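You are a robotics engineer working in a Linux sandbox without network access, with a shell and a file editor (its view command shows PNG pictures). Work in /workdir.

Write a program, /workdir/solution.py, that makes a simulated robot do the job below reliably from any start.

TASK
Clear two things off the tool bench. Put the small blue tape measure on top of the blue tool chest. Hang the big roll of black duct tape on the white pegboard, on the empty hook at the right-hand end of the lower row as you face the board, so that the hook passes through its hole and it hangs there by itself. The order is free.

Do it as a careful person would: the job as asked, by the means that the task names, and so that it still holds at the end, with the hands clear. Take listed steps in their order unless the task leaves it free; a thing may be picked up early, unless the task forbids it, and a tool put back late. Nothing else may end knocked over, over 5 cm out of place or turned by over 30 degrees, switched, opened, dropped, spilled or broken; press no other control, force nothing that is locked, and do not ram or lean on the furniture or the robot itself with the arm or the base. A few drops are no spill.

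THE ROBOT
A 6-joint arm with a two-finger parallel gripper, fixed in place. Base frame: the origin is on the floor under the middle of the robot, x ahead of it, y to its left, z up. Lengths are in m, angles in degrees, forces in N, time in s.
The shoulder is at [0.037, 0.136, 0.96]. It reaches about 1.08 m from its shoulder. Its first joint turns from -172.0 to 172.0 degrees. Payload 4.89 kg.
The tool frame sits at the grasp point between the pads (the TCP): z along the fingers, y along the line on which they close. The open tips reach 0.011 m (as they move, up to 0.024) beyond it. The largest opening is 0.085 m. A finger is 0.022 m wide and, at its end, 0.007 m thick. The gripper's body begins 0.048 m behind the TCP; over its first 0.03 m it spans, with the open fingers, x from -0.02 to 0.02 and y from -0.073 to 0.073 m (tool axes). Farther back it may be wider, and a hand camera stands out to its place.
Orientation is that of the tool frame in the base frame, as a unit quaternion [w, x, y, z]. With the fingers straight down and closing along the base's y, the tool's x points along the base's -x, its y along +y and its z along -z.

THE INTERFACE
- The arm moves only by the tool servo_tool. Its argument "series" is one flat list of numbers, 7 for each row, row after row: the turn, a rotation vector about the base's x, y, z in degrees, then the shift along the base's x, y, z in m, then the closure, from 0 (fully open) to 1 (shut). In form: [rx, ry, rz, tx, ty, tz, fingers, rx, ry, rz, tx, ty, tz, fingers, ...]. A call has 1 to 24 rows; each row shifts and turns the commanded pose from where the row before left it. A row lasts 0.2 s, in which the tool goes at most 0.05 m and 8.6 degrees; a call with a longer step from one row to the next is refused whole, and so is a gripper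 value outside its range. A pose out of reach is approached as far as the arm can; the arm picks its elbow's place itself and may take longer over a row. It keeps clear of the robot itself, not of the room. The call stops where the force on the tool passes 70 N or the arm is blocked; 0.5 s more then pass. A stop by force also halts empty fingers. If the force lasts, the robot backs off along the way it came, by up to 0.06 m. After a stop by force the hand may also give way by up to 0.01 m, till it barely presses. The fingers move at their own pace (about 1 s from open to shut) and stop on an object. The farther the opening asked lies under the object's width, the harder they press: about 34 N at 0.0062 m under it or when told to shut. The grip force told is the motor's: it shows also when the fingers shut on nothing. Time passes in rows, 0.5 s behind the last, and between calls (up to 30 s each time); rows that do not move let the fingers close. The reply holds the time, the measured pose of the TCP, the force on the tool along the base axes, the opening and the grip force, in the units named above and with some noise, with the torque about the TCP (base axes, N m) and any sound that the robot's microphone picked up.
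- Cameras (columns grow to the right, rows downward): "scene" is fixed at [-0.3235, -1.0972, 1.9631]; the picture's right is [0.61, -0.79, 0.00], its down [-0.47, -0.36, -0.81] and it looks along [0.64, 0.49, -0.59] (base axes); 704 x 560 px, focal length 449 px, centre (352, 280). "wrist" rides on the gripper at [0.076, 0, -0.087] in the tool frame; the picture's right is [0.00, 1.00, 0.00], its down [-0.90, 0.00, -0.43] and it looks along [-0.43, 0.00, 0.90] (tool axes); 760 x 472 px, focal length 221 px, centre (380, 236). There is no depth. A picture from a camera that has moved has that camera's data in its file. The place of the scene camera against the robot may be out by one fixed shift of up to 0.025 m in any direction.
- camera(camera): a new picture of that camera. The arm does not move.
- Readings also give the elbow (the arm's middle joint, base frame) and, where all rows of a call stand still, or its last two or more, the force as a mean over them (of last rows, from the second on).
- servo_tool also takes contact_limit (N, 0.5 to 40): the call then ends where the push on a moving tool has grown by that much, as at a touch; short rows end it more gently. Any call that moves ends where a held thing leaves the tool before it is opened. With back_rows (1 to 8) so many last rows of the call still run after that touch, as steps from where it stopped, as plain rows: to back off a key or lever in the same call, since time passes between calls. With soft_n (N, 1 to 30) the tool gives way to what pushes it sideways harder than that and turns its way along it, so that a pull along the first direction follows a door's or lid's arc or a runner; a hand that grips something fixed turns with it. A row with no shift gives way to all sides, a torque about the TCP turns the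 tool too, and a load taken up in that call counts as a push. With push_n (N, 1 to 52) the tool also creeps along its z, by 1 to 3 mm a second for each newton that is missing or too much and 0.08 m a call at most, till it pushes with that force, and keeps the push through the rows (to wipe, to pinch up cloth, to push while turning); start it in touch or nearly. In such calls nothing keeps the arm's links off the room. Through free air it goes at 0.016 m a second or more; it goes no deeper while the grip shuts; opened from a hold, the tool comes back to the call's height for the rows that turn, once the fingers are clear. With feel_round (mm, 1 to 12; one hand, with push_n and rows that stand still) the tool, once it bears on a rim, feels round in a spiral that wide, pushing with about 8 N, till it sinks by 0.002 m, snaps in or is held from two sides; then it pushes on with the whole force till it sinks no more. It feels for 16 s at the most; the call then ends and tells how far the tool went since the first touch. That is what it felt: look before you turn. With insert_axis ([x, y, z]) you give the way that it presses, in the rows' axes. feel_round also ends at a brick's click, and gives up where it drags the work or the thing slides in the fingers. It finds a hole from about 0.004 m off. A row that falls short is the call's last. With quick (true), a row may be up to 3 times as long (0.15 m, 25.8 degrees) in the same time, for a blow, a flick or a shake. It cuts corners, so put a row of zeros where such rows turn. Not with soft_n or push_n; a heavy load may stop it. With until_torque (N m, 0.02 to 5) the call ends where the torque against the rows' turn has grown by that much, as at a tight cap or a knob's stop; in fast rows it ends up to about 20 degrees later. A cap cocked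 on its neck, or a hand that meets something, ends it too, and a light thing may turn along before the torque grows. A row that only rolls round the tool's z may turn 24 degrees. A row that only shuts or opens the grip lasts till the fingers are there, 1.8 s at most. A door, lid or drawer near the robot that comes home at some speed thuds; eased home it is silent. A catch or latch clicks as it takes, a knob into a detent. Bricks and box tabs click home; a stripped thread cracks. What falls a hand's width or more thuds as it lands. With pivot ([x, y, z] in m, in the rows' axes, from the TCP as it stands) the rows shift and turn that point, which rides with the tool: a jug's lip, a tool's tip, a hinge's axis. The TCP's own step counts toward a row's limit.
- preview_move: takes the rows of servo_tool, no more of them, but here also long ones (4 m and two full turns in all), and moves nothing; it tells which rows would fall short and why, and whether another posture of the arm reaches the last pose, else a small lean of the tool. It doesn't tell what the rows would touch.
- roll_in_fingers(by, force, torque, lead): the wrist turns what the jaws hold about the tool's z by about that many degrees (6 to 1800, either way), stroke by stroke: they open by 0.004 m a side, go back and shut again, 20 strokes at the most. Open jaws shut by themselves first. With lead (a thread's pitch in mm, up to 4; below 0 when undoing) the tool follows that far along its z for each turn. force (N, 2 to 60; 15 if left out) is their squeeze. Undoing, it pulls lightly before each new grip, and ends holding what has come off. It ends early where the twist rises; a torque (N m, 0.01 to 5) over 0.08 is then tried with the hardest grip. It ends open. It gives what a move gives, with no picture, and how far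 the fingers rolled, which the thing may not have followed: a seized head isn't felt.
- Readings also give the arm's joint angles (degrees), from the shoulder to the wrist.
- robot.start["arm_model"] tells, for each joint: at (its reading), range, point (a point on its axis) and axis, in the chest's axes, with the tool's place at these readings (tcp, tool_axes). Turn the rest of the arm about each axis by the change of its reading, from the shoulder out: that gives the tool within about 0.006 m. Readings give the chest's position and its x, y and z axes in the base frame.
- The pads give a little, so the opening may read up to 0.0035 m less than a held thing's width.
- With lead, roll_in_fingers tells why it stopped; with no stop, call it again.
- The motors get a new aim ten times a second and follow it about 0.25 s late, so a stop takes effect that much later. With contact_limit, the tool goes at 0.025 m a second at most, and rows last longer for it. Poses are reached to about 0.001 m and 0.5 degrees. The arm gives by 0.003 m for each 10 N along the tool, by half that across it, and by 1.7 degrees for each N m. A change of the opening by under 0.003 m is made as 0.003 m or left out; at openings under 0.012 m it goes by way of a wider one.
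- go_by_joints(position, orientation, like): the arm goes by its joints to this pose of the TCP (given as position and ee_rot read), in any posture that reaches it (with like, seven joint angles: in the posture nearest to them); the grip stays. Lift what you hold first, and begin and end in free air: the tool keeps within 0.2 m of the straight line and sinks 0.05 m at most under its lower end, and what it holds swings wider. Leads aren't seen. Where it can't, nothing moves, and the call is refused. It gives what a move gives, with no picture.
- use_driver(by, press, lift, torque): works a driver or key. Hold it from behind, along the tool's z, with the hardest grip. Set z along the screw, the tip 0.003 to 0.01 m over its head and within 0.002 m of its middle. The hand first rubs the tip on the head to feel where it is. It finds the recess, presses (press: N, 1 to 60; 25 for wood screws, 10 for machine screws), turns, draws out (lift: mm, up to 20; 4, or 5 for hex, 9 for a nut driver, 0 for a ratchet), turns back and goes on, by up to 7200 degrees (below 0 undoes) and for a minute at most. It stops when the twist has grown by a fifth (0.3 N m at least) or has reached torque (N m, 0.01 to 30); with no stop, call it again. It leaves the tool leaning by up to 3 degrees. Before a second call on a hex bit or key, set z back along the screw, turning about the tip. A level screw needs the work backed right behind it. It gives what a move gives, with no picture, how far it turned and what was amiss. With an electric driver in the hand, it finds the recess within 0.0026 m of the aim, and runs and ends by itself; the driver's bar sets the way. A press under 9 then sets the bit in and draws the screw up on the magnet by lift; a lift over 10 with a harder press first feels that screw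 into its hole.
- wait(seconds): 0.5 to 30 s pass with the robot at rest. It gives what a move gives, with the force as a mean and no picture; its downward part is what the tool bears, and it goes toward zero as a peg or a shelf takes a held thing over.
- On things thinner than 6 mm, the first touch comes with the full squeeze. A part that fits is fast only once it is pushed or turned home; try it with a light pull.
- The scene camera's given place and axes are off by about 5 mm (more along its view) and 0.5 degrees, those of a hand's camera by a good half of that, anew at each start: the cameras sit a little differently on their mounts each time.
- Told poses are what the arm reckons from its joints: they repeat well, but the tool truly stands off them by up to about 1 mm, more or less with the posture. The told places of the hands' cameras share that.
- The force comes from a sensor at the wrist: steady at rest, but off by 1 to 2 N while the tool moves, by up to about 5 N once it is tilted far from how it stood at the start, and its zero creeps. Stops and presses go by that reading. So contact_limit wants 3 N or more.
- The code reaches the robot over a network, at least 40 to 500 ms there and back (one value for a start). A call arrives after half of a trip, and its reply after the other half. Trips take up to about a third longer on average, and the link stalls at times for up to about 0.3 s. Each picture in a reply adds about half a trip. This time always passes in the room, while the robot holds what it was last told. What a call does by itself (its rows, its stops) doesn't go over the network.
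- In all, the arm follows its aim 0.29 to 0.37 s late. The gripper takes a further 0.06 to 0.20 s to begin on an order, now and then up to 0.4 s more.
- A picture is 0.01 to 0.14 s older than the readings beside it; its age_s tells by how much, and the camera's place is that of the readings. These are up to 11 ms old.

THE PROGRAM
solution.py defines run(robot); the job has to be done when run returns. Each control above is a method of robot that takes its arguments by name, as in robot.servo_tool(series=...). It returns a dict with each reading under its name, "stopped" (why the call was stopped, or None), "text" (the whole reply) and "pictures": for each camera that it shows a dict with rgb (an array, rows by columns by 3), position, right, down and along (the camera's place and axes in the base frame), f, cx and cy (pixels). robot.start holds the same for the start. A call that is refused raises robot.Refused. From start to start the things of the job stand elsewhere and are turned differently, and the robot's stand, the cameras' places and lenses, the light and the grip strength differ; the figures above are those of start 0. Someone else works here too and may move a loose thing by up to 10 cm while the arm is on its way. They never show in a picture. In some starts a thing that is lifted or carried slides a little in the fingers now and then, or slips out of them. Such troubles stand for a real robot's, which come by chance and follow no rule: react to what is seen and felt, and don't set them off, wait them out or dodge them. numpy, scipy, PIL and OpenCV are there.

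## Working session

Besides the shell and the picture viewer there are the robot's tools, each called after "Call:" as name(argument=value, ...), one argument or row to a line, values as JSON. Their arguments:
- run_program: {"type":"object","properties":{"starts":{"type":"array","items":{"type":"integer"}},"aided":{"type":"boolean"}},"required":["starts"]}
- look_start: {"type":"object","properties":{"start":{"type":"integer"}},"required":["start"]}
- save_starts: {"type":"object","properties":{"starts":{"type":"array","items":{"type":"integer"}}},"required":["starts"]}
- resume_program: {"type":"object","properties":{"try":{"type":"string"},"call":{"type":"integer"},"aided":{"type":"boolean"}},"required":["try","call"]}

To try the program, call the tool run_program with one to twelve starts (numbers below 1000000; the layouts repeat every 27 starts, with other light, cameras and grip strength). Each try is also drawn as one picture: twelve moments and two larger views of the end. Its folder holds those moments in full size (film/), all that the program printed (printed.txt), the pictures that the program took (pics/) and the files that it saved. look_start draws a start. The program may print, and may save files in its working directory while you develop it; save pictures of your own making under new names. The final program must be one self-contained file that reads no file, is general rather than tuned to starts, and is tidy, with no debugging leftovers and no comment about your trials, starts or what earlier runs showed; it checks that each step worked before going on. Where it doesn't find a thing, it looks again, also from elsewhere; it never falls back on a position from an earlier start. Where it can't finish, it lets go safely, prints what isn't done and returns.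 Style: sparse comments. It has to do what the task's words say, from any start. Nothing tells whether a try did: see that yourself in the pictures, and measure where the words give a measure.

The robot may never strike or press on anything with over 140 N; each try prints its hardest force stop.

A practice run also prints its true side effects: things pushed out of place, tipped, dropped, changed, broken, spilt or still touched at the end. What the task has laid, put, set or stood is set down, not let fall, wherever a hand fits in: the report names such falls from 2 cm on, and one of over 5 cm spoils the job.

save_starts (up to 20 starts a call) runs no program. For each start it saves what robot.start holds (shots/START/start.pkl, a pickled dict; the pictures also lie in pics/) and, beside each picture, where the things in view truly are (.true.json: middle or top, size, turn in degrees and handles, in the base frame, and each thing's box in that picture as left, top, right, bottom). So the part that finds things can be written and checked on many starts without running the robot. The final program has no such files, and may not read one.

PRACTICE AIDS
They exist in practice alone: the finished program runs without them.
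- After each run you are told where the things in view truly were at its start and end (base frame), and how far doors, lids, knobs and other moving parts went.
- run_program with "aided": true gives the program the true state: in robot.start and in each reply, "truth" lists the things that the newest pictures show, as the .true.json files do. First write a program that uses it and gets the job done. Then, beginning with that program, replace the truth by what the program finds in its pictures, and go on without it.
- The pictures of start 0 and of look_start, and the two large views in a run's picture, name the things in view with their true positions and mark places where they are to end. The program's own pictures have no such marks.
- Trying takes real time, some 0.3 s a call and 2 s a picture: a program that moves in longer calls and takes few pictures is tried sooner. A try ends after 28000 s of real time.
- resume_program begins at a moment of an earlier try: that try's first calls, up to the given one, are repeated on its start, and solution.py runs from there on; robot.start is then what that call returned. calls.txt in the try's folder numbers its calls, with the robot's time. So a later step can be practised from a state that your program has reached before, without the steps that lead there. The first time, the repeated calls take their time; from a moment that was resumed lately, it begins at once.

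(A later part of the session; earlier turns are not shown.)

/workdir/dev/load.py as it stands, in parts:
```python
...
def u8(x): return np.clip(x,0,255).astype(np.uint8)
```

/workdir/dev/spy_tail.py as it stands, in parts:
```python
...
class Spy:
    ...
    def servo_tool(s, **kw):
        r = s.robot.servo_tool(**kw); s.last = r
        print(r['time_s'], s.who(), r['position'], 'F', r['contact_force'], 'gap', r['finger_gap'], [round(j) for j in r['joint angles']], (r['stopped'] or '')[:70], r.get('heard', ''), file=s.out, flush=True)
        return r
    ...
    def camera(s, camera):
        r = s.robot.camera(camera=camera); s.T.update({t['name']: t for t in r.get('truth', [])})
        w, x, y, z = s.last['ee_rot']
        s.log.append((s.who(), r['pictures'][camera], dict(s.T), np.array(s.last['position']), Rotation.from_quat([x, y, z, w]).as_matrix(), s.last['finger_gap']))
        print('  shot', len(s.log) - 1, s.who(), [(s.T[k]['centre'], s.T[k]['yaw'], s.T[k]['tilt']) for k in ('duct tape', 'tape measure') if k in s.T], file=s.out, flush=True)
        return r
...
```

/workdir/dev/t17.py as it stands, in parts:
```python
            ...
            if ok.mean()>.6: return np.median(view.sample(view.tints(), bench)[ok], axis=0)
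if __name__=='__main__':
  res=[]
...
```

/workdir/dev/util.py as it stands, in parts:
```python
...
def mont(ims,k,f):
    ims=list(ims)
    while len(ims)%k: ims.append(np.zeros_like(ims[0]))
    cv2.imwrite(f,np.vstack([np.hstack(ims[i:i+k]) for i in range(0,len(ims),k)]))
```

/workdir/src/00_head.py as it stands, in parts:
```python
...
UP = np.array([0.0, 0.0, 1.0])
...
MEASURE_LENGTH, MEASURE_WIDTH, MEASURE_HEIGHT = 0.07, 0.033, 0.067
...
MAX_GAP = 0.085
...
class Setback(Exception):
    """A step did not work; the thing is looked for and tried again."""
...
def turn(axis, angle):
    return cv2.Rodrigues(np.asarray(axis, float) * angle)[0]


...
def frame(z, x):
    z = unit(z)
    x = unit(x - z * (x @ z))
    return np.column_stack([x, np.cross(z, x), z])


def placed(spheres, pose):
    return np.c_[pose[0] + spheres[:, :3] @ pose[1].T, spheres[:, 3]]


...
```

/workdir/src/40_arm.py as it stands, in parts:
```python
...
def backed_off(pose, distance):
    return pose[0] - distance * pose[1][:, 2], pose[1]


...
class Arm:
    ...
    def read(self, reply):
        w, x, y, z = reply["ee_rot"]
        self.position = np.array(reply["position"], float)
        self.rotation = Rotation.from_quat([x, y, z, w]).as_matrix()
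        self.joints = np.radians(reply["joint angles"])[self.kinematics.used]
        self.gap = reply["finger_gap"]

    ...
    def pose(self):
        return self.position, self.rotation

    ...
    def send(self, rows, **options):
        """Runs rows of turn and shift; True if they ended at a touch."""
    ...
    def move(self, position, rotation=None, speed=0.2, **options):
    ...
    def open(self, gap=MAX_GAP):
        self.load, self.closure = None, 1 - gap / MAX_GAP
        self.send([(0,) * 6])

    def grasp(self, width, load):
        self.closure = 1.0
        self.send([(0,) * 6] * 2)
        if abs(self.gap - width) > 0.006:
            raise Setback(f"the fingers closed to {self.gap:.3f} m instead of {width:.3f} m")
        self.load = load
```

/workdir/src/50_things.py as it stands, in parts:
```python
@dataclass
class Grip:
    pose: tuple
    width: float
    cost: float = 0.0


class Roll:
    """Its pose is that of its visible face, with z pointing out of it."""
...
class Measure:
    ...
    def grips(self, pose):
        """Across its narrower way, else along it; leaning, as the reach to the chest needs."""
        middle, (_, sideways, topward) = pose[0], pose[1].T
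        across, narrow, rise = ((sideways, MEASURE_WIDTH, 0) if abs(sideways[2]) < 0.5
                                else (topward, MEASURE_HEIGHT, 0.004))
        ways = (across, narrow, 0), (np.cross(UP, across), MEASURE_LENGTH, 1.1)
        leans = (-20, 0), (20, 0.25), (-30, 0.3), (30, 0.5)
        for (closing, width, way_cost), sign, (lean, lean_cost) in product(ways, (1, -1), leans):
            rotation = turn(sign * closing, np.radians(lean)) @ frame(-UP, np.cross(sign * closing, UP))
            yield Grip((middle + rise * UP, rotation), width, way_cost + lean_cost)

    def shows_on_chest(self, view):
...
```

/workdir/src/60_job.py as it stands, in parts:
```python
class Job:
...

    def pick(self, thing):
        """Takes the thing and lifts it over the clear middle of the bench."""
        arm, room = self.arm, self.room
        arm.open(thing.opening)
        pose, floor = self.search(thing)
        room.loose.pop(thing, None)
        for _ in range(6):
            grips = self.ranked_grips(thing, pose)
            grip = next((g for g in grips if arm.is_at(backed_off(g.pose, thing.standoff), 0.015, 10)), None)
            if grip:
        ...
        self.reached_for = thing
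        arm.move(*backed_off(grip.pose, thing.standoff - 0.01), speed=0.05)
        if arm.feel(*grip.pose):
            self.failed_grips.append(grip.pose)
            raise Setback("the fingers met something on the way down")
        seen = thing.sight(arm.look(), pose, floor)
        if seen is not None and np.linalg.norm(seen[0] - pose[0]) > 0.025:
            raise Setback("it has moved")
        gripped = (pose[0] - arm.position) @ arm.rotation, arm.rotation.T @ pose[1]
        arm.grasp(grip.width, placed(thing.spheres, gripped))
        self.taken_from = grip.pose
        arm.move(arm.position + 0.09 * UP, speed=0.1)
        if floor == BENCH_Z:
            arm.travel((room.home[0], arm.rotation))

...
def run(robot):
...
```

View /workdir/runs/019_start316/film.png

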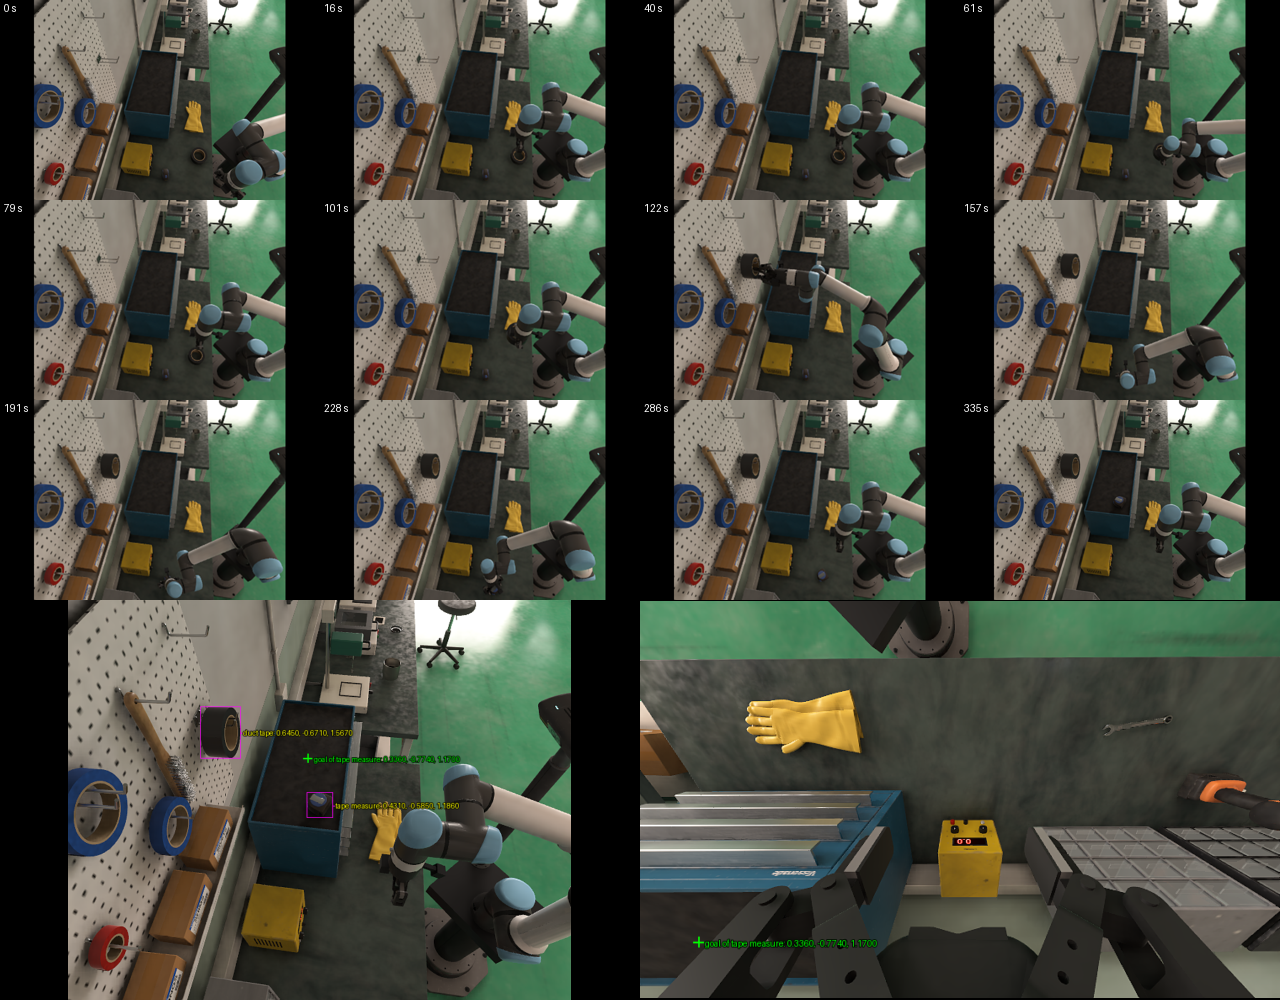

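```bash
cd /workdir && ls runs/020_start323/pics | head -80 | tr '\n' ' '; echo; ls runs/020_start326/pics | head -60 | tr '\n' ' '; echo; cat dev/build.sh; cat dev/spy_tail.py; cat dev/util.py; cat dev/load.py; cat dev/res.py; cat dev/summ.py
```

```text
000_scene.json 000_scene.png 000_wrist.json 000_wrist.png 002_scene.json 002_scene.png 006_wrist.json 006_wrist.png 009_wrist.json 009_wrist.png 013_wrist.json 013_wrist.png 017_wrist.json 017_wrist.png 020_wrist.json 020_wrist.png 024_wrist.json 024_wrist.png 029_wrist.json 029_wrist.png 033_wrist.json 033_wrist.png 036_wrist.json 036_wrist.png 039_wrist.json 039_wrist.png 043_wrist.json 043_wrist.png 053_wrist.json 053_wrist.png 059_wrist.json 059_wrist.png 065_wrist.json 065_wrist.png 070_wrist.json 070_wrist.png 074_wrist.json 074_wrist.png 078_wrist.json 078_wrist.png 088_wrist.json 088_wrist.png 092_wrist.json 092_wrist.png 096_wrist.json 096_wrist.png 105_wrist.json 105_wrist.png 109_wrist.json 109_wrist.png 113_wrist.json 113_wrist.png 125_wrist.json 125_wrist.png 129_wrist.json 129_wrist.png 132_wrist.json 132_wrist.png 136_wrist.json 136_wrist.png 144_wrist.json 144_wrist.png 147_wrist.json 147_wrist.png 150_wrist.json 150_wrist.png 154_wrist.json 154_wrist.png 162_wrist.json 162_wrist.png 165_wrist.json 165_wrist.png 169_wrist.json 169_wrist.png 172_wrist.json 172_wrist.png 180_wrist.json 180_wrist.png 183_wrist.json 183_wrist.png 
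000_scene.json 000_scene.png 000_wrist.json 000_wrist.png 002_scene.json 002_scene.png 006_wrist.json 006_wrist.png 009_wrist.json 009_wrist.png 013_wrist.json 013_wrist.png 017_wrist.json 017_wrist.png 020_wrist.json 020_wrist.png 024_wrist.json 024_wrist.png 029_wrist.json 029_wrist.png 033_wrist.json 033_wrist.png 037_wrist.json 037_wrist.png 046_wrist.json 046_wrist.png 052_wrist.json 052_wrist.png 058_wrist.json 058_wrist.png 063_wrist.json 063_wrist.png 067_wrist.json 067_wrist.png 071_wrist.json 071_wrist.png 075_wrist.json 075_wrist.png 087_wrist.json 087_wrist.png 091_wrist.json 091_wrist.png 094_wrist.json 094_wrist.png 102_wrist.json 102_wrist.png 106_wrist.json 106_wrist.png 110_wrist.json 110_wrist.png 118_wrist.json 118_wrist.png 122_wrist.json 122_wrist.png 125_wrist.json 125_wrist.png 133_wrist.json 133_wrist.png 137_wrist.json 137_wrist.png 
#!/bin/bash
cd /workdir; if [ "$1" = final ]; then cat src/*.py > solution.py; else cat src/*.py dev/spy_tail.py $2 > solution.py; fi; python3 -m py_compile solution.py && wc -l solution.py


import pickle, sys as _sys
_run = run
class Spy:
    def __init__(s, robot):
        s.robot = robot; s.start = robot.start; s.last = robot.start; s.Refused = robot.Refused; s.log = []; s.out = open('trace.txt', 'w')
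        s.T = {t['name']: t for t in robot.start.get('truth', [])}
    def who(s):
        f = _sys._getframe(2); names = []
        while f and f.f_code.co_name != 'run':
            if not f.f_code.co_name.startswith('<'): names.append(f.f_code.co_name)
            f = f.f_back
        return '/'.join(names[::-1][1 if len(names) > 3 else 0:])
    def servo_tool(s, **kw):
        r = s.robot.servo_tool(**kw); s.last = r
        print(r['time_s'], s.who(), r['position'], 'F', r['contact_force'], 'gap', r['finger_gap'], [round(j) for j in r['joint angles']], (r['stopped'] or '')[:70], r.get('heard', ''), file=s.out, flush=True)
        return r
    def preview_move(s, **kw):
        r = s.robot.preview_move(**kw)
        if r.get('would fall short'): print('  preview', s.who(), r['text'][:150], file=s.out, flush=True)
        return r
    def camera(s, camera):
        r = s.robot.camera(camera=camera); s.T.update({t['name']: t for t in r.get('truth', [])})
        w, x, y, z = s.last['ee_rot']
        s.log.append((s.who(), r['pictures'][camera], dict(s.T), np.array(s.last['position']), Rotation.from_quat([x, y, z, w]).as_matrix(), s.last['finger_gap']))
        print('  shot', len(s.log) - 1, s.who(), [(s.T[k]['centre'], s.T[k]['yaw'], s.T[k]['tilt']) for k in ('duct tape', 'tape measure') if k in s.T], file=s.out, flush=True)
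        return r
def run(robot):
    spy = Spy(robot)
    try: _run(spy)
    finally: pickle.dump(spy.log, open('log.pkl', 'wb'))
import pickle,cv2,numpy as np
def proj(c,P):
    d=np.asarray(P,float)-c['position']; z=d@c['along']
    return np.stack([c['cx']+c['f']*(d@c['right'])/z,c['cy']+c['f']*(d@c['down'])/z],-1)
def ray(c,uv):
    uv=np.asarray(uv,float)
    d=c['along']+((uv[...,:1]-c['cx'])*c['right']+(uv[...,1:]-c['cy'])*c['down'])/c['f']
    return d/np.linalg.norm(d,axis=-1,keepdims=True)
def tri(obs):
    A=np.zeros((3,3));b=np.zeros(3)
    for c,uv in obs:
        d=ray(c,uv);M=np.eye(3)-np.outer(d,d);A+=M;b+=M@c['position']
    p=np.linalg.solve(A,b)
    return p,[np.round(proj(c,p)-uv,1) for c,uv in obs]
def crop(c,uv,w,s,grid=True):
    x0,y0=int(uv[0])-w,int(uv[1])-w
    im=cv2.copyMakeBorder(c['rgb'][...,::-1],w,w,w,w,0)[y0+w:y0+3*w,x0+w:x0+3*w]
    im=cv2.resize(im,None,fx=s,fy=s,interpolation=cv2.INTER_CUBIC)
    if grid:
        for x in range((x0//10+1)*10,x0+2*w,10):
            X=int((x-x0+.5)*s); cv2.line(im,(X,0),(X,8),(0,0,255));cv2.putText(im,str(x),(X-12,20),0,.35,(0,0,255))
        for y in range((y0//10+1)*10,y0+2*w,10):
            Y=int((y-y0+.5)*s); cv2.line(im,(0,Y),(8,Y),(0,0,255));cv2.putText(im,str(y),(10,Y+4),0,.35,(0,0,255))
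    return im
def mont(ims,k,f):
    ims=list(ims)
    while len(ims)%k: ims.append(np.zeros_like(ims[0]))
    cv2.imwrite(f,np.vstack([np.hstack(ims[i:i+k]) for i in range(0,len(ims),k)]))
import glob,sys
sys.path.insert(0,'/workdir/dev')
exec(''.join(open(f).read() for f in sorted(glob.glob('/workdir/src/*.py'))))
from util import *
import json,time
np.set_printoptions(precision=4,suppress=True,linewidth=170)
def start(s): return pickle.load(open(f'/workdir/shots/{s}/start.pkl','rb'))
def truth(s):
    t={}
    for c in('scene','wrist'):
        for x in json.load(open(f'/workdir/shots/{s}/pics/000_{c}.true.json'))['things']: t.setdefault(x['name'],x)
    return t
RUNS=['006_start0','006_start24']+[f'007_start{s}' for s in (1,2,4,10,12,14,17,19)]
def log(run): return pickle.load(open(f'/workdir/runs/{run}/log.pkl','rb'))
def true_room(T):
    ch=T['tool chest top'];return Room(np.array(ch['top']),heading(np.radians(ch['yaw']+90)))
def u8(x): return np.clip(x,0,255).astype(np.uint8)
import sys,glob,re
for d in sorted(glob.glob(f'/workdir/runs/{sys.argv[1]}_start*')):
    print(d.split('/')[-1], open(d+'/printed.txt').read().strip().replace('\n',' | '))
import pickle,json,numpy as np,cv2
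for s in range(40):
    d=pickle.load(open(f'shots/{s}/start.pkl','rb'))
    t={}
    for c in('scene','wrist'):
        for x in json.load(open(f'shots/{s}/pics/000_{c}.true.json'))['things']: t.setdefault(x['name'],x)
    sc=d['pictures']['scene']
    print(s,'pos',d['position'],'cam',sc['position'],sc['along'],sc['f'],sc['rgb'].shape,'wf',d['pictures']['wrist']['f'], d['chest position'])
    print('    ',' | '.join(f"{k[:6]} {v.get('centre',v.get('top'))} {v.get('size')} {v.get('yaw')} {v.get('tilt','')}" for k,v in t.items()))
for c in('scene','wrist'):
  for p in range(2):
    ims=[cv2.resize(pickle.load(open(f'shots/{s}/start.pkl','rb'))['pictures'][c]['rgb'][...,::-1],(470,374) if c=='scene' else (470,292),interpolation=cv2.INTER_AREA) for s in range(p*16,p*16+16)]
    cv2.imwrite(f'viz/m_{c}{p}.jpg',np.vstack([np.hstack(ims[i*4:i*4+4]) for i in range(4)]))
```

View /workdir/runs/020_start326/film.png

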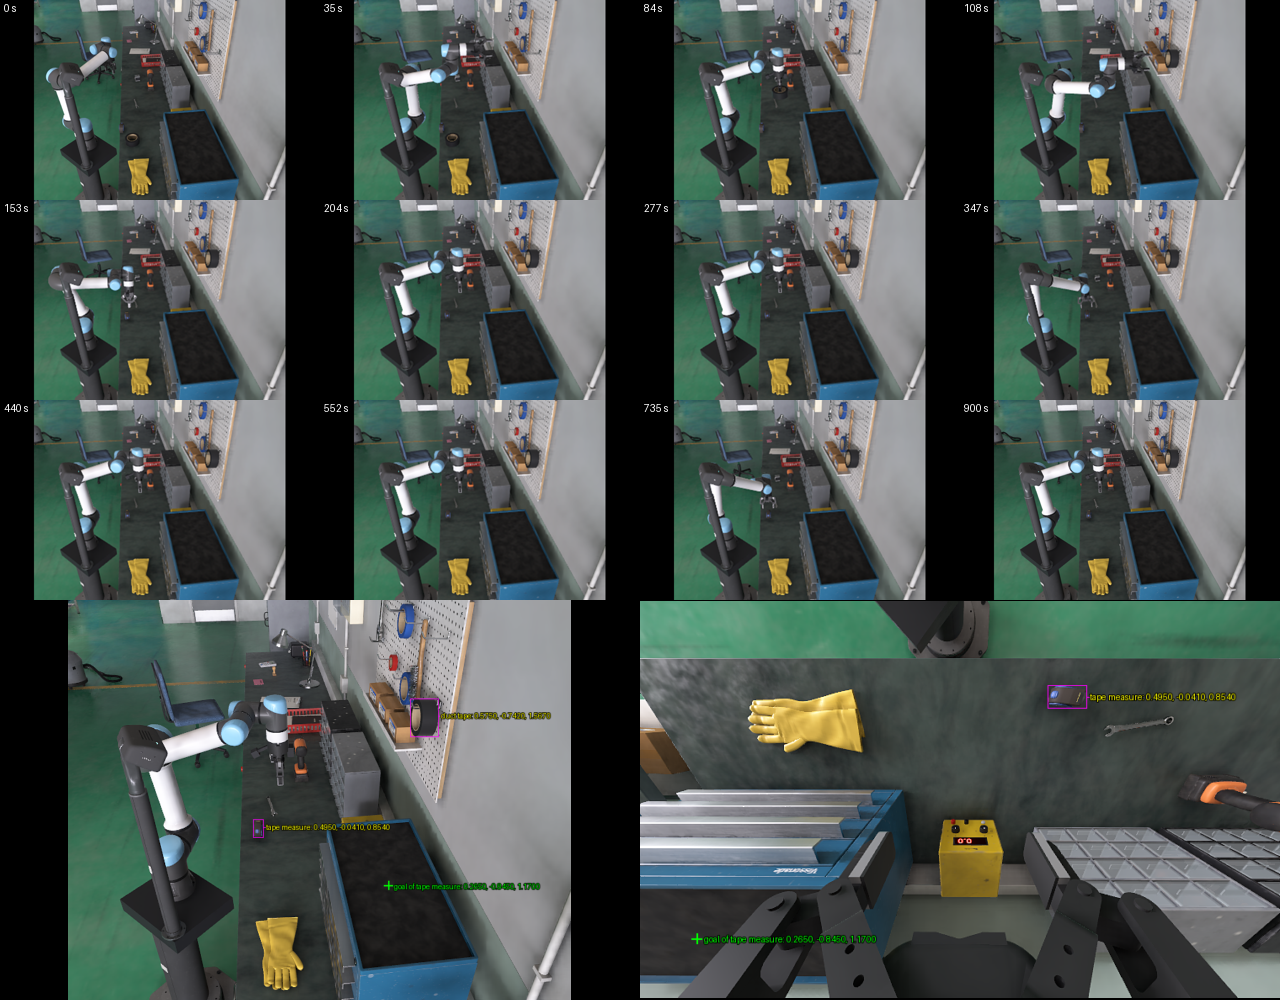

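```bash
cd /workdir && cat > dev/t22.py <<'EOF'
from load import *
def pic(run,n):
    j=json.load(open(f'/workdir/runs/{run}/pics/{n:03d}_wrist.json'))
    j['rgb']=cv2.imread(f'/workdir/runs/{run}/pics/{n:03d}_wrist.png')[...,::-1]
    return j
if __name__=='__main__':
    print(open('/workdir/runs/020_start326/pics/094_wrist.json').read())
    ims=[]
    for run,ns in(('020_start326',(91,94,106,110)),('020_start323',(132,136,150,154))):
        for n in ns:
            im=pic(run,n)['rgb'][...,::-1]
            im=u8(255*(im/255.)**0.7)
            im=cv2.resize(im[100:400,180:580],None,fx=1.2,fy=1.2,interpolation=cv2.INTER_CUBIC)
            cv2.putText(im,f'{run[-3:]} {n}',(5,20),0,.6,(0,0,255),2)
            ims.append(im)
    mont(ims,4,'/workdir/viz/f1.png')
EOF
cd dev && python3 t22.py
```

```text
{"position": [0.4545, -0.0644, 0.961], "right": [-0.7897, 0.6136, -0.0007], "down": [0.6108, 0.7862, 0.0942], "along": [0.0583, 0.0739, -0.9956], "f": 221.2, "cx": 380.0, "cy": 236.0, "age_s": 0.026}
```

View /workdir/viz/f1.png

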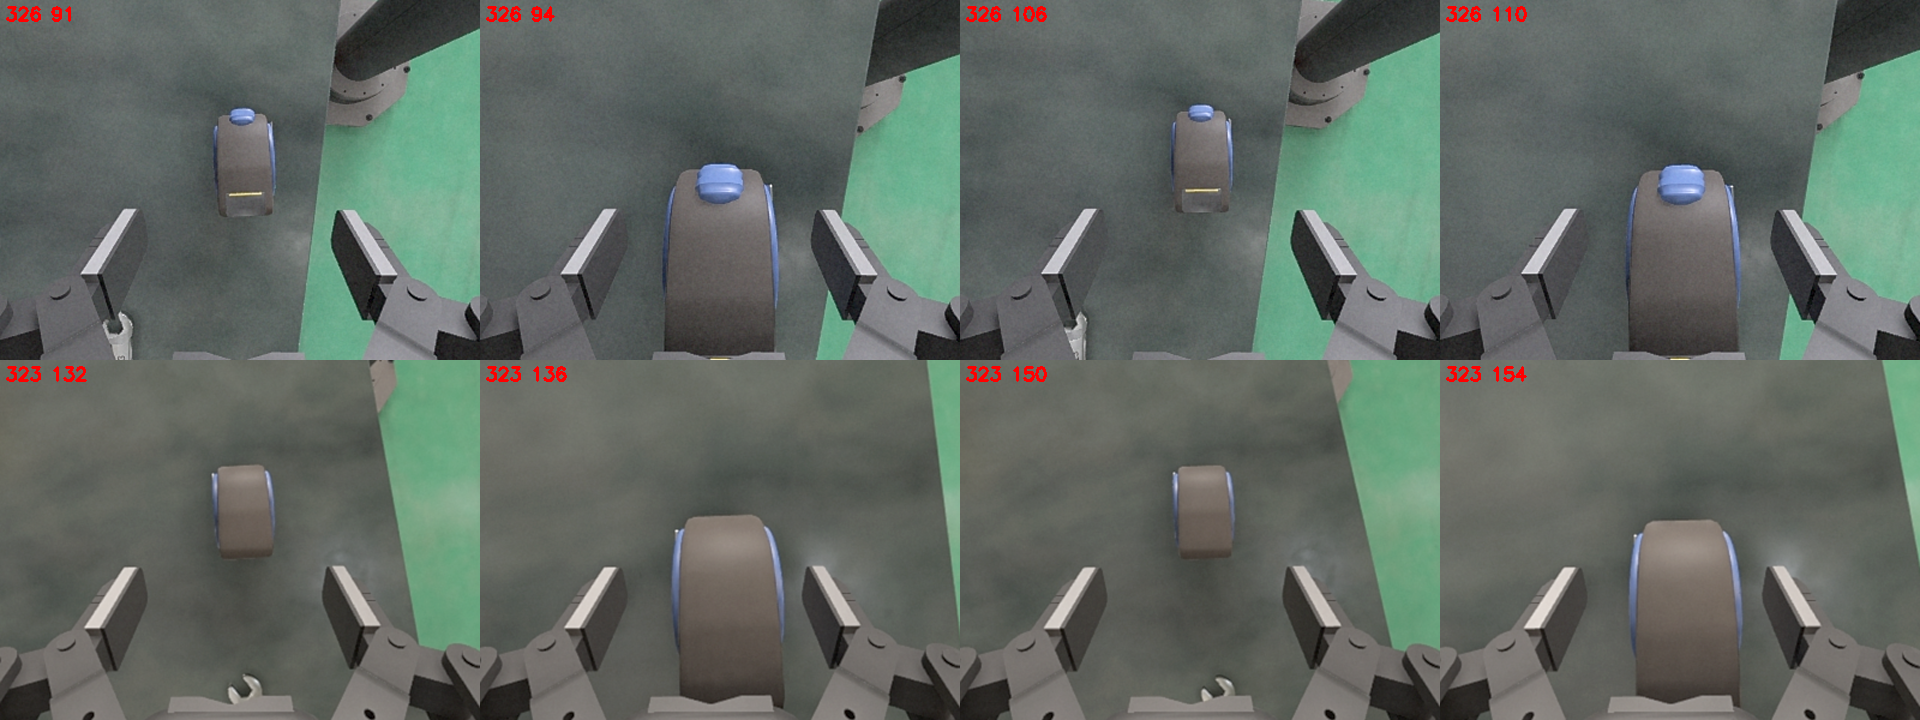

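```bash
cd /workdir && cp solution.py dev/final_v1.py && cat dev/exp1.py | head -40; sed -n 90,98p runs/020_start326/calls.txt; sed -n 133,140p runs/020_start323/calls.txt
cat > solution.py <<'EOF'
import numpy as np
from scipy.spatial.transform import Rotation
def run(robot):
    r = robot.wait(seconds=0.5)
    w,x,y,z = r['ee_rot']; R = Rotation.from_quat([x,y,z,w]).as_matrix()
    print(r['position'], R[:,2])
    for k in range(6):
        r = robot.servo_tool(series=[0,0,0,0,0,0,1.0]*2)
        print('back', 3*k, 'mm gap', r['finger_gap'], r['grip_force'], r['contact_force'], r['position'])
        if k in (0,3): robot.camera(camera='wrist')
        r = robot.servo_tool(series=[0,0,0,0,0,0,0.0])
        d = -0.003*R[:,2]
        r = robot.servo_tool(series=[0,0,0,*map(float,d),0.0])
EOF
```

```text
def run(robot):
    arm = Arm(robot)
    def truth():
        r = robot.camera(camera='wrist'); return next((t for t in r['truth'] if t['name']=='tape measure'), None)
    def raw(rows):
        r = robot.servo_tool(series=arm.series(rows)); arm.read(r); return r
    t = truth()
    for rep in range(3):
      for name, lean, rise, ends in (('current',20,.008,0),('deep',20,.003,0),('straight',0,.003,0),('ends',20,.006,1)):
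        arm.open()
        arm.move(level(arm.position, .93))
        t = truth() or t
        c = np.array(t['centre']); blade = heading(np.radians(t['yaw']))
        closing = blade if ends else np.cross(UP, blade)
        opts = [turn(a, np.radians(s*lean)) @ frame(-UP, np.cross(a, UP)) for a in (closing,-closing) for s in (1,-1)]
        opts = [R for R in opts if arm.plan((c+UP*.08,R),(c,R))]
        R = min(opts, key=lambda R: angle_between(R, arm.rotation))
        try:
            arm.move(c+UP*.08, R); arm.feel(c+UP*rise, R)
        except Setback as e: print(e)
        arm.closure = 1; r = raw([(0,)*6]*2); out = [r['finger_gap'], r['grip_force']]
        for k in range(3):
            r = raw([(0,0,0,0,0,.01*(k<2))]*4 + [(0,)*6]*4); out.append(r['finger_gap'])
            if r['stopped']: out.append('LEFT'); break
        t2 = truth()
        print(name, t['tilt'], out, t2 and ((np.array(t2['centre'])-arm.position)@arm.rotation).round(4), t2 and t2['tilt'], flush=True)
        if 'LEFT' not in out:
            try: arm.feel(level(arm.position, c[2]+rise))
            except Setback as e: print(e)
90 218.6 s servo_tool
91 220.2 s servo_tool
92 222.8 s servo_tool
93 223.8 s servo_tool
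94 224.1 s preview_move
95 227.9 s servo_tool
96 228.1 s camera
97 240.0 s preview_move
98 243.8 s servo_tool
133 241.8 s camera
134 244.9 s preview_move
135 248.7 s servo_tool
136 248.9 s camera
137 250.3 s preview_move
138 251.3 s servo_tool
139 251.5 s camera
140 254.2 s servo_tool
```

Call:
resume_program(
  try="020_start326",
  call=94,
  aided=false,
)

```text
start 326: the program ran to its end; ended at 259 s after 21 calls; force stops 0; side effects: none; picture: runs/021_start326/film.png
truly, at the start (base frame, m): tape measure middle [0.33, -0.115, 0.853], turned 36.0 degrees; tool chest top top [0.265, -0.845, 1.17], turned -135.0 degrees; duct tape middle [0.283, -0.283, 0.844], turned 45.0 degrees; bottom right pegboard hook top [0.568, -0.735, 1.603], turned -135.0 degrees
truly, at the end (base frame, m): tape measure middle [0.486, -0.037, 0.854], turned -134.0 degrees; tool chest top top [0.265, -0.845, 1.17], turned -135.0 degrees; duct tape middle [0.575, -0.742, 1.567], turned -147.0 degrees; bottom right pegboard hook top [0.568, -0.735, 1.603], turned -135.0 degrees; spanner middle [0.704, 0.074, 0.824], turned -125.0 degrees
truly, parts that move: battery charger amps knob turns from 0 (shut) to 270 (open) degrees: 0 at the start, 0 to 0 on the way, 0 at the end; battery charger volts knob turns from 0 (shut) to 270 (open) degrees: 0 at the start, 0 to 0 on the way, 0 at the end; battery charger power button slides from 0 (shut) to 2 (open) mm: -0 at the start, -0 to -0 on the way, -0 at the end; top right seal cabinet drawer slides from 0 (shut) to 125 (open) mm: 0 at the start, 0 to 0 on the way, 0 at the end; top third seal cabinet drawer slides from 0 (shut) to 125 (open) mm: 0 at the start, 0 to 0 on the way, 0 at the end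; second right seal cabinet drawer slides from 0 (shut) to 125 (open) mm: 0 at the start, 0 to 0 on the way, 0 at the end; second third seal cabinet drawer slides from 0 (shut) to 125 (open) mm: 0 at the start, 0 to 0 on the way, 0 at the end; top second seal cabinet drawer slides from 0 (shut) to 125 (open) mm: 0 at the start, 0 to 0 on the way, 0 at the end
[0.4959, -0.0119, 0.9196] [-0.20740683 -0.26514327 -0.94163765]
back 0 mm gap 0.0 29.5 [0.0, 1.1, 0.5] [0.496, -0.0118, 0.9199]
back 3 mm gap 0.0 31.1 [-0.1, 0.6, -0.6] [0.497, -0.0112, 0.9227]
back 6 mm gap 0.0 25.7 [-0.7, 0.7, -0.7] [0.4977, -0.0108, 0.9255]
back 9 mm gap 0.0 28.8 [-0.2, 0.2, -0.6] [0.498, -0.0092, 0.9277]
back 12 mm gap 0.0 30.4 [0.1, 0.9, -0.2] [0.4986, -0.0085, 0.9309]
back 15 mm gap 0.0 31.5 [-0.3, 0.5, 0.0] [0.4994, -0.008, 0.9339]
```

```bash
cd /workdir && sed -n 84,91p runs/020_start326/calls.txt; echo; sed -n 118,135p runs/020_start323/calls.txt
```

```text
84 203.9 s preview_move
85 207.7 s servo_tool
86 207.9 s camera
87 210.8 s servo_tool
88 215.4 s servo_tool
89 215.5 s camera
90 218.6 s servo_tool
91 220.2 s servo_tool

118 213.4 s preview_move
119 217.3 s servo_tool
120 217.4 s camera
121 219.4 s preview_move
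122 220.4 s servo_tool
123 220.8 s camera
124 223.3 s servo_tool
125 227.9 s servo_tool
126 228.1 s camera
127 232.1 s servo_tool
128 233.9 s servo_tool
129 236.6 s servo_tool
130 237.6 s servo_tool
131 237.8 s preview_move
132 241.6 s servo_tool
133 241.8 s camera
134 244.9 s preview_move
135 248.7 s servo_tool
```

Call:
resume_program(
  try="020_start326",
  call=89,
  aided=false,
)

```text
start 326: the program ran to its end; ended at 247 s after 21 calls; force stops 0; side effects: none; picture: runs/022_start326/film.png
truly, at the start (base frame, m): tape measure middle [0.33, -0.115, 0.853], turned 36.0 degrees; tool chest top top [0.265, -0.845, 1.17], turned -135.0 degrees; duct tape middle [0.283, -0.283, 0.844], turned 45.0 degrees; bottom right pegboard hook top [0.568, -0.735, 1.603], turned -135.0 degrees
truly, at the end (base frame, m): tape measure middle [0.484, -0.029, 0.854], turned -125.0 degrees; tool chest top top [0.265, -0.845, 1.17], turned -135.0 degrees; duct tape middle [0.575, -0.742, 1.567], turned -147.0 degrees; bottom right pegboard hook top [0.568, -0.735, 1.603], turned -135.0 degrees; spanner middle [0.704, 0.074, 0.824], turned -125.0 degrees
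truly, parts that move: battery charger amps knob turns from 0 (shut) to 270 (open) degrees: 0 at the start, 0 to 0 on the way, 0 at the end; battery charger volts knob turns from 0 (shut) to 270 (open) degrees: 0 at the start, 0 to 0 on the way, 0 at the end; battery charger power button slides from 0 (shut) to 2 (open) mm: -0 at the start, -0 to -0 on the way, -0 at the end; top right seal cabinet drawer slides from 0 (shut) to 125 (open) mm: 0 at the start, 0 to 0 on the way, 0 at the end; top third seal cabinet drawer slides from 0 (shut) to 125 (open) mm: 0 at the start, 0 to 0 on the way, 0 at the end; second right seal cabinet drawer slides from 0 (shut) to 125 (open) mm: 0 at the start, 0 to 0 on the way, 0 at the end; second third seal cabinet drawer slides from 0 (shut) to 125 (open) mm: 0 at the start, 0 to 0 on the way, 0 at the end; top second seal cabinet drawer slides from 0 (shut) to 125 (open) mm: 0 at the start, 0 to 0 on the way, 0 at the end
[0.4812, -0.0311, 0.8538] [-0.21608456 -0.26506113 -0.93970743]
back 0 mm gap 0.0432 33.9 [-0.7, 1.2, 0.2] [0.4812, -0.0308, 0.8539]
back 3 mm gap 0.0412 35.1 [-0.3, 0.1, -0.8] [0.4816, -0.0305, 0.8567]
back 6 mm gap 0.0384 36.2 [-1.3, 0.7, -0.1] [0.4824, -0.0294, 0.8598]
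back 9 mm gap 0.0368 36.4 [-0.1, 0.5, -1.0] [0.4832, -0.0286, 0.8619]
back 12 mm gap 0.0344 37.8 [-0.9, 0.7, -0.5] [0.4837, -0.0279, 0.8648]
back 15 mm gap 0.0328 38.3 [-0.7, 1.3, -0.3] [0.4845, -0.0271, 0.8679]
```

```bash
cd /workdir && ls runs | tr '\n' ' '; echo; grep -l "^current" runs/*/printed.txt | while read f; do echo $f; cat $f; done
```

```text
002_start1 004_start0 005_start0 006_start0 006_start24 007_start1 007_start10 007_start12 007_start14 007_start17 007_start19 007_start2 007_start4 008_start2 009_start0 009_start2 010_start0 010_start17 010_start24 010_start7 011_start30 011_start32 011_start33 011_start35 011_start36 011_start38 012_start30 012_start40 012_start42 012_start43 012_start45 012_start47 012_start48 012_start49 013_start40 014_start40 014_start42 014_start50 014_start51 014_start52 014_start53 014_start55 014_start56 015_start58 015_start61 017_start63 017_start65 018_start300 018_start301 018_start302 018_start303 018_start304 018_start305 018_start306 018_start307 018_start308 018_start309 018_start310 018_start311 019_start312 019_start313 019_start314 019_start315 019_start316 019_start317 019_start318 019_start319 020_start320 020_start321 020_start322 020_start323 020_start324 020_start325 020_start326 021_start326 022_start326 
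runs/013_start40/printed.txt
current 90 [0.0671, 41.9, 0.0472, 'LEFT'] [-0.0161 -0.0006  0.0466] 90
deep 90 [0.0671, 41.7, 0.0671, 0.0671, 0.0671] [-0.0012  0.0001  0.0035] 90
straight 90 [0.0671, 42.1, 0.0671, 0.0671, 0.0671] [-0.0005 -0.0002  0.0032] 90
ends 90 [0.0722, 41.7, 0.0718, 0.0718, 0.0718] [ 0.0032 -0.      0.0102] 94
current 91 [0.0671, 41.0, 0.0671, 0.0671, 0.0671] [0.002  0.0002 0.0077] 90
deep 91 [0.0671, 41.1, 0.0671, 0.0671, 0.0671] [0.0006 0.0003 0.0034] 91
straight 91 [0.0671, 41.9, 0.0671, 0.0484, 'LEFT'] [-0.0439  0.0204  0.0818] 95
ends 95 [0.0733, 41.7, 0.0593, 'LEFT'] [-0.0119  0.0093  0.0444] 95
current 95 [0.0686, 41.7, 0.0686, 0.0686, 0.0686] [-0.0024 -0.0002  0.0088] 95
deep 95 [0.069, 42.2, 0.0683, 0.0683, 0.0679] [-0.0021  0.0003  0.0041] 93
straight 95 [0.0686, 41.3, 0.0324, 'LEFT'] [-0.0001  0.002   0.043 ] 94
ends 94 [0.0733, 41.5, 0.0733, 0.0722, 0.0722] [-0.0039  0.0006  0.009 ] 97
```

```bash
cd /workdir && for d in $(ls -d runs/01[4-7]_start*); do [ -f $d/trace.txt ] && { echo -n "$d: "; grep -E "place_measure.*grasp|place_measure.*left the tool|place_measure.*lower" $d/trace.txt | sed -E 's/^([0-9.]+) ([^ ]+) \[([^]]*)\] F \[[^]]*\] gap ([0-9.]+) \[[^]]*\] (.{0,12}).*/\2 \4 \5/' | sed -E 's/[a-z_]*\///g' | tr '\n' '|'; echo; }; done
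```

```text
runs/014_start40: send 0.0339  |send 0.0339  |send 0.0339 stopped in r|
runs/014_start42: send 0.034  |send 0.0333 stopped in r|send 0.0333 stopped in r|
runs/014_start50: send 0.032  |send 0.032  |send 0.032 stopped in r|
runs/014_start51: send 0.0335  |send 0.0328  |send 0.0328 stopped in r|
runs/014_start52: send 0.0336  |send 0.0331  |send 0.0331 stopped in r|
runs/014_start53: send 0.0329  |send 0.0 stopped in r|send 0.0329  |send 0.0329  |send 0.0329 stopped in r|
runs/014_start55: send 0.0336  |send 0.032 stopped in r|send 0.032 stopped in r|
runs/014_start56: send 0.0336  |send 0.0336  |send 0.0336 stopped in r|
runs/015_start58: send 0.0334  |send 0.0 stopped in r|send 0.0673  |send 0.0156 stopped in r|send 0.0673  |send 0.0669  |send 0.0669 stopped in r|
runs/015_start61: send 0.0323  |send 0.0323  |send 0.0327  |send 0.0323  |send 0.0333  |send 0.0333  |send 0.0333 stopped in r|
runs/017_start63: send 0.072  |send 0.072  |send 0.072 stopped in r|
runs/017_start65: send 0.072  |send 0.072  |send 0.072 stopped in r|
```

```bash
cd /workdir && python3 - <<'EOF'
import re
def sub(f,a,b):
    s=open(f).read(); assert s.count(a)==1,(f,a); open(f,'w').write(s.replace(a,b))
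sub('src/40_arm.py','''    def grasp(self, width, load):
        self.closure = 1.0
        self.send([(0,) * 6] * 2)
        if abs(self.gap - width) > 0.006:
            raise Setback(f"the fingers closed to {self.gap:.3f} m instead of {width:.3f} m")
        self.load = load
''','''    def shut(self):
        self.closure = 1.0
        self.send([(0,) * 6] * 2)
''')
sub('src/50_things.py','''class Grip:
    pose: tuple
    width: float
    cost: float = 0.0
''','''class Grip:
    """The hand's pose, the width to expect, and how much less deep the pads would still hold."""
    pose: tuple
    width: float
    cost: float = 0.0
    spare: float = 0.0
''')
sub('src/50_things.py','''        across, narrow, rise = ((sideways, MEASURE_WIDTH, 0) if abs(sideways[2]) < 0.5
                                else (topward, MEASURE_HEIGHT, 0.004))
        ways = (across, narrow, 0), (np.cross(UP, across), MEASURE_LENGTH, 1.1)
        leans = (-20, 0), (20, 0.25), (-30, 0.3), (30, 0.5)
        for (closing, width, way_cost), sign, (lean, lean_cost) in product(ways, (1, -1), leans):
            rotation = turn(sign * closing, np.radians(lean)) @ frame(-UP, np.cross(sign * closing, UP))
            yield Grip((middle + rise * UP, rotation), width, way_cost + lean_cost)
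''','''        across, narrow, rise, spare = ((sideways, MEASURE_WIDTH, 0, 0.016) if abs(sideways[2]) < 0.5
                                       else (topward, MEASURE_HEIGHT, 0.004, 0))
        ways = (across, narrow, 0, spare), (np.cross(UP, across), MEASURE_LENGTH, 1.1, 0)
        leans = (-20, 0), (20, 0.25), (-30, 0.3), (30, 0.5)
        for (closing, width, way_cost, spare), sign, (lean, lean_cost) in product(ways, (1, -1), leans):
            rotation = turn(sign * closing, np.radians(lean)) @ frame(-UP, np.cross(sign * closing, UP))
            yield Grip((middle + rise * UP, rotation), width, way_cost + lean_cost, spare)
''')
sub('src/60_job.py','''    def pick(self, thing):
''','''    def close_on(self, grip):
        """Shuts the fingers; less deep if a corner stops them above the pads."""
        arm = self.arm
        arm.shut()
        too_deep = min(grip.spare, 1.5 * (arm.gap - grip.width))
        if too_deep > 0.003:
            arm.open(min(MAX_GAP, arm.gap + 0.02))
            arm.move(*backed_off(grip.pose, too_deep), speed=0.05)
            arm.shut()
        if abs(arm.gap - grip.width) > 0.006:
            self.failed_grips.append(grip.pose)
            raise Setback(f"the fingers closed to {arm.gap:.3f} m instead of {grip.width:.3f} m")

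    def pick(self, thing):
''')
sub('src/60_job.py','''        gripped = (pose[0] - arm.position) @ arm.rotation, arm.rotation.T @ pose[1]
        arm.grasp(grip.width, placed(thing.spheres, gripped))
        self.taken_from = grip.pose
''','''        self.close_on(grip)
        self.taken_from = arm.pose
        arm.load = placed(thing.spheres, ((pose[0] - arm.position) @ arm.rotation, arm.rotation.T @ pose[1]))
''')
EOF
dev/build.sh
```

```text
979 solution.py
```

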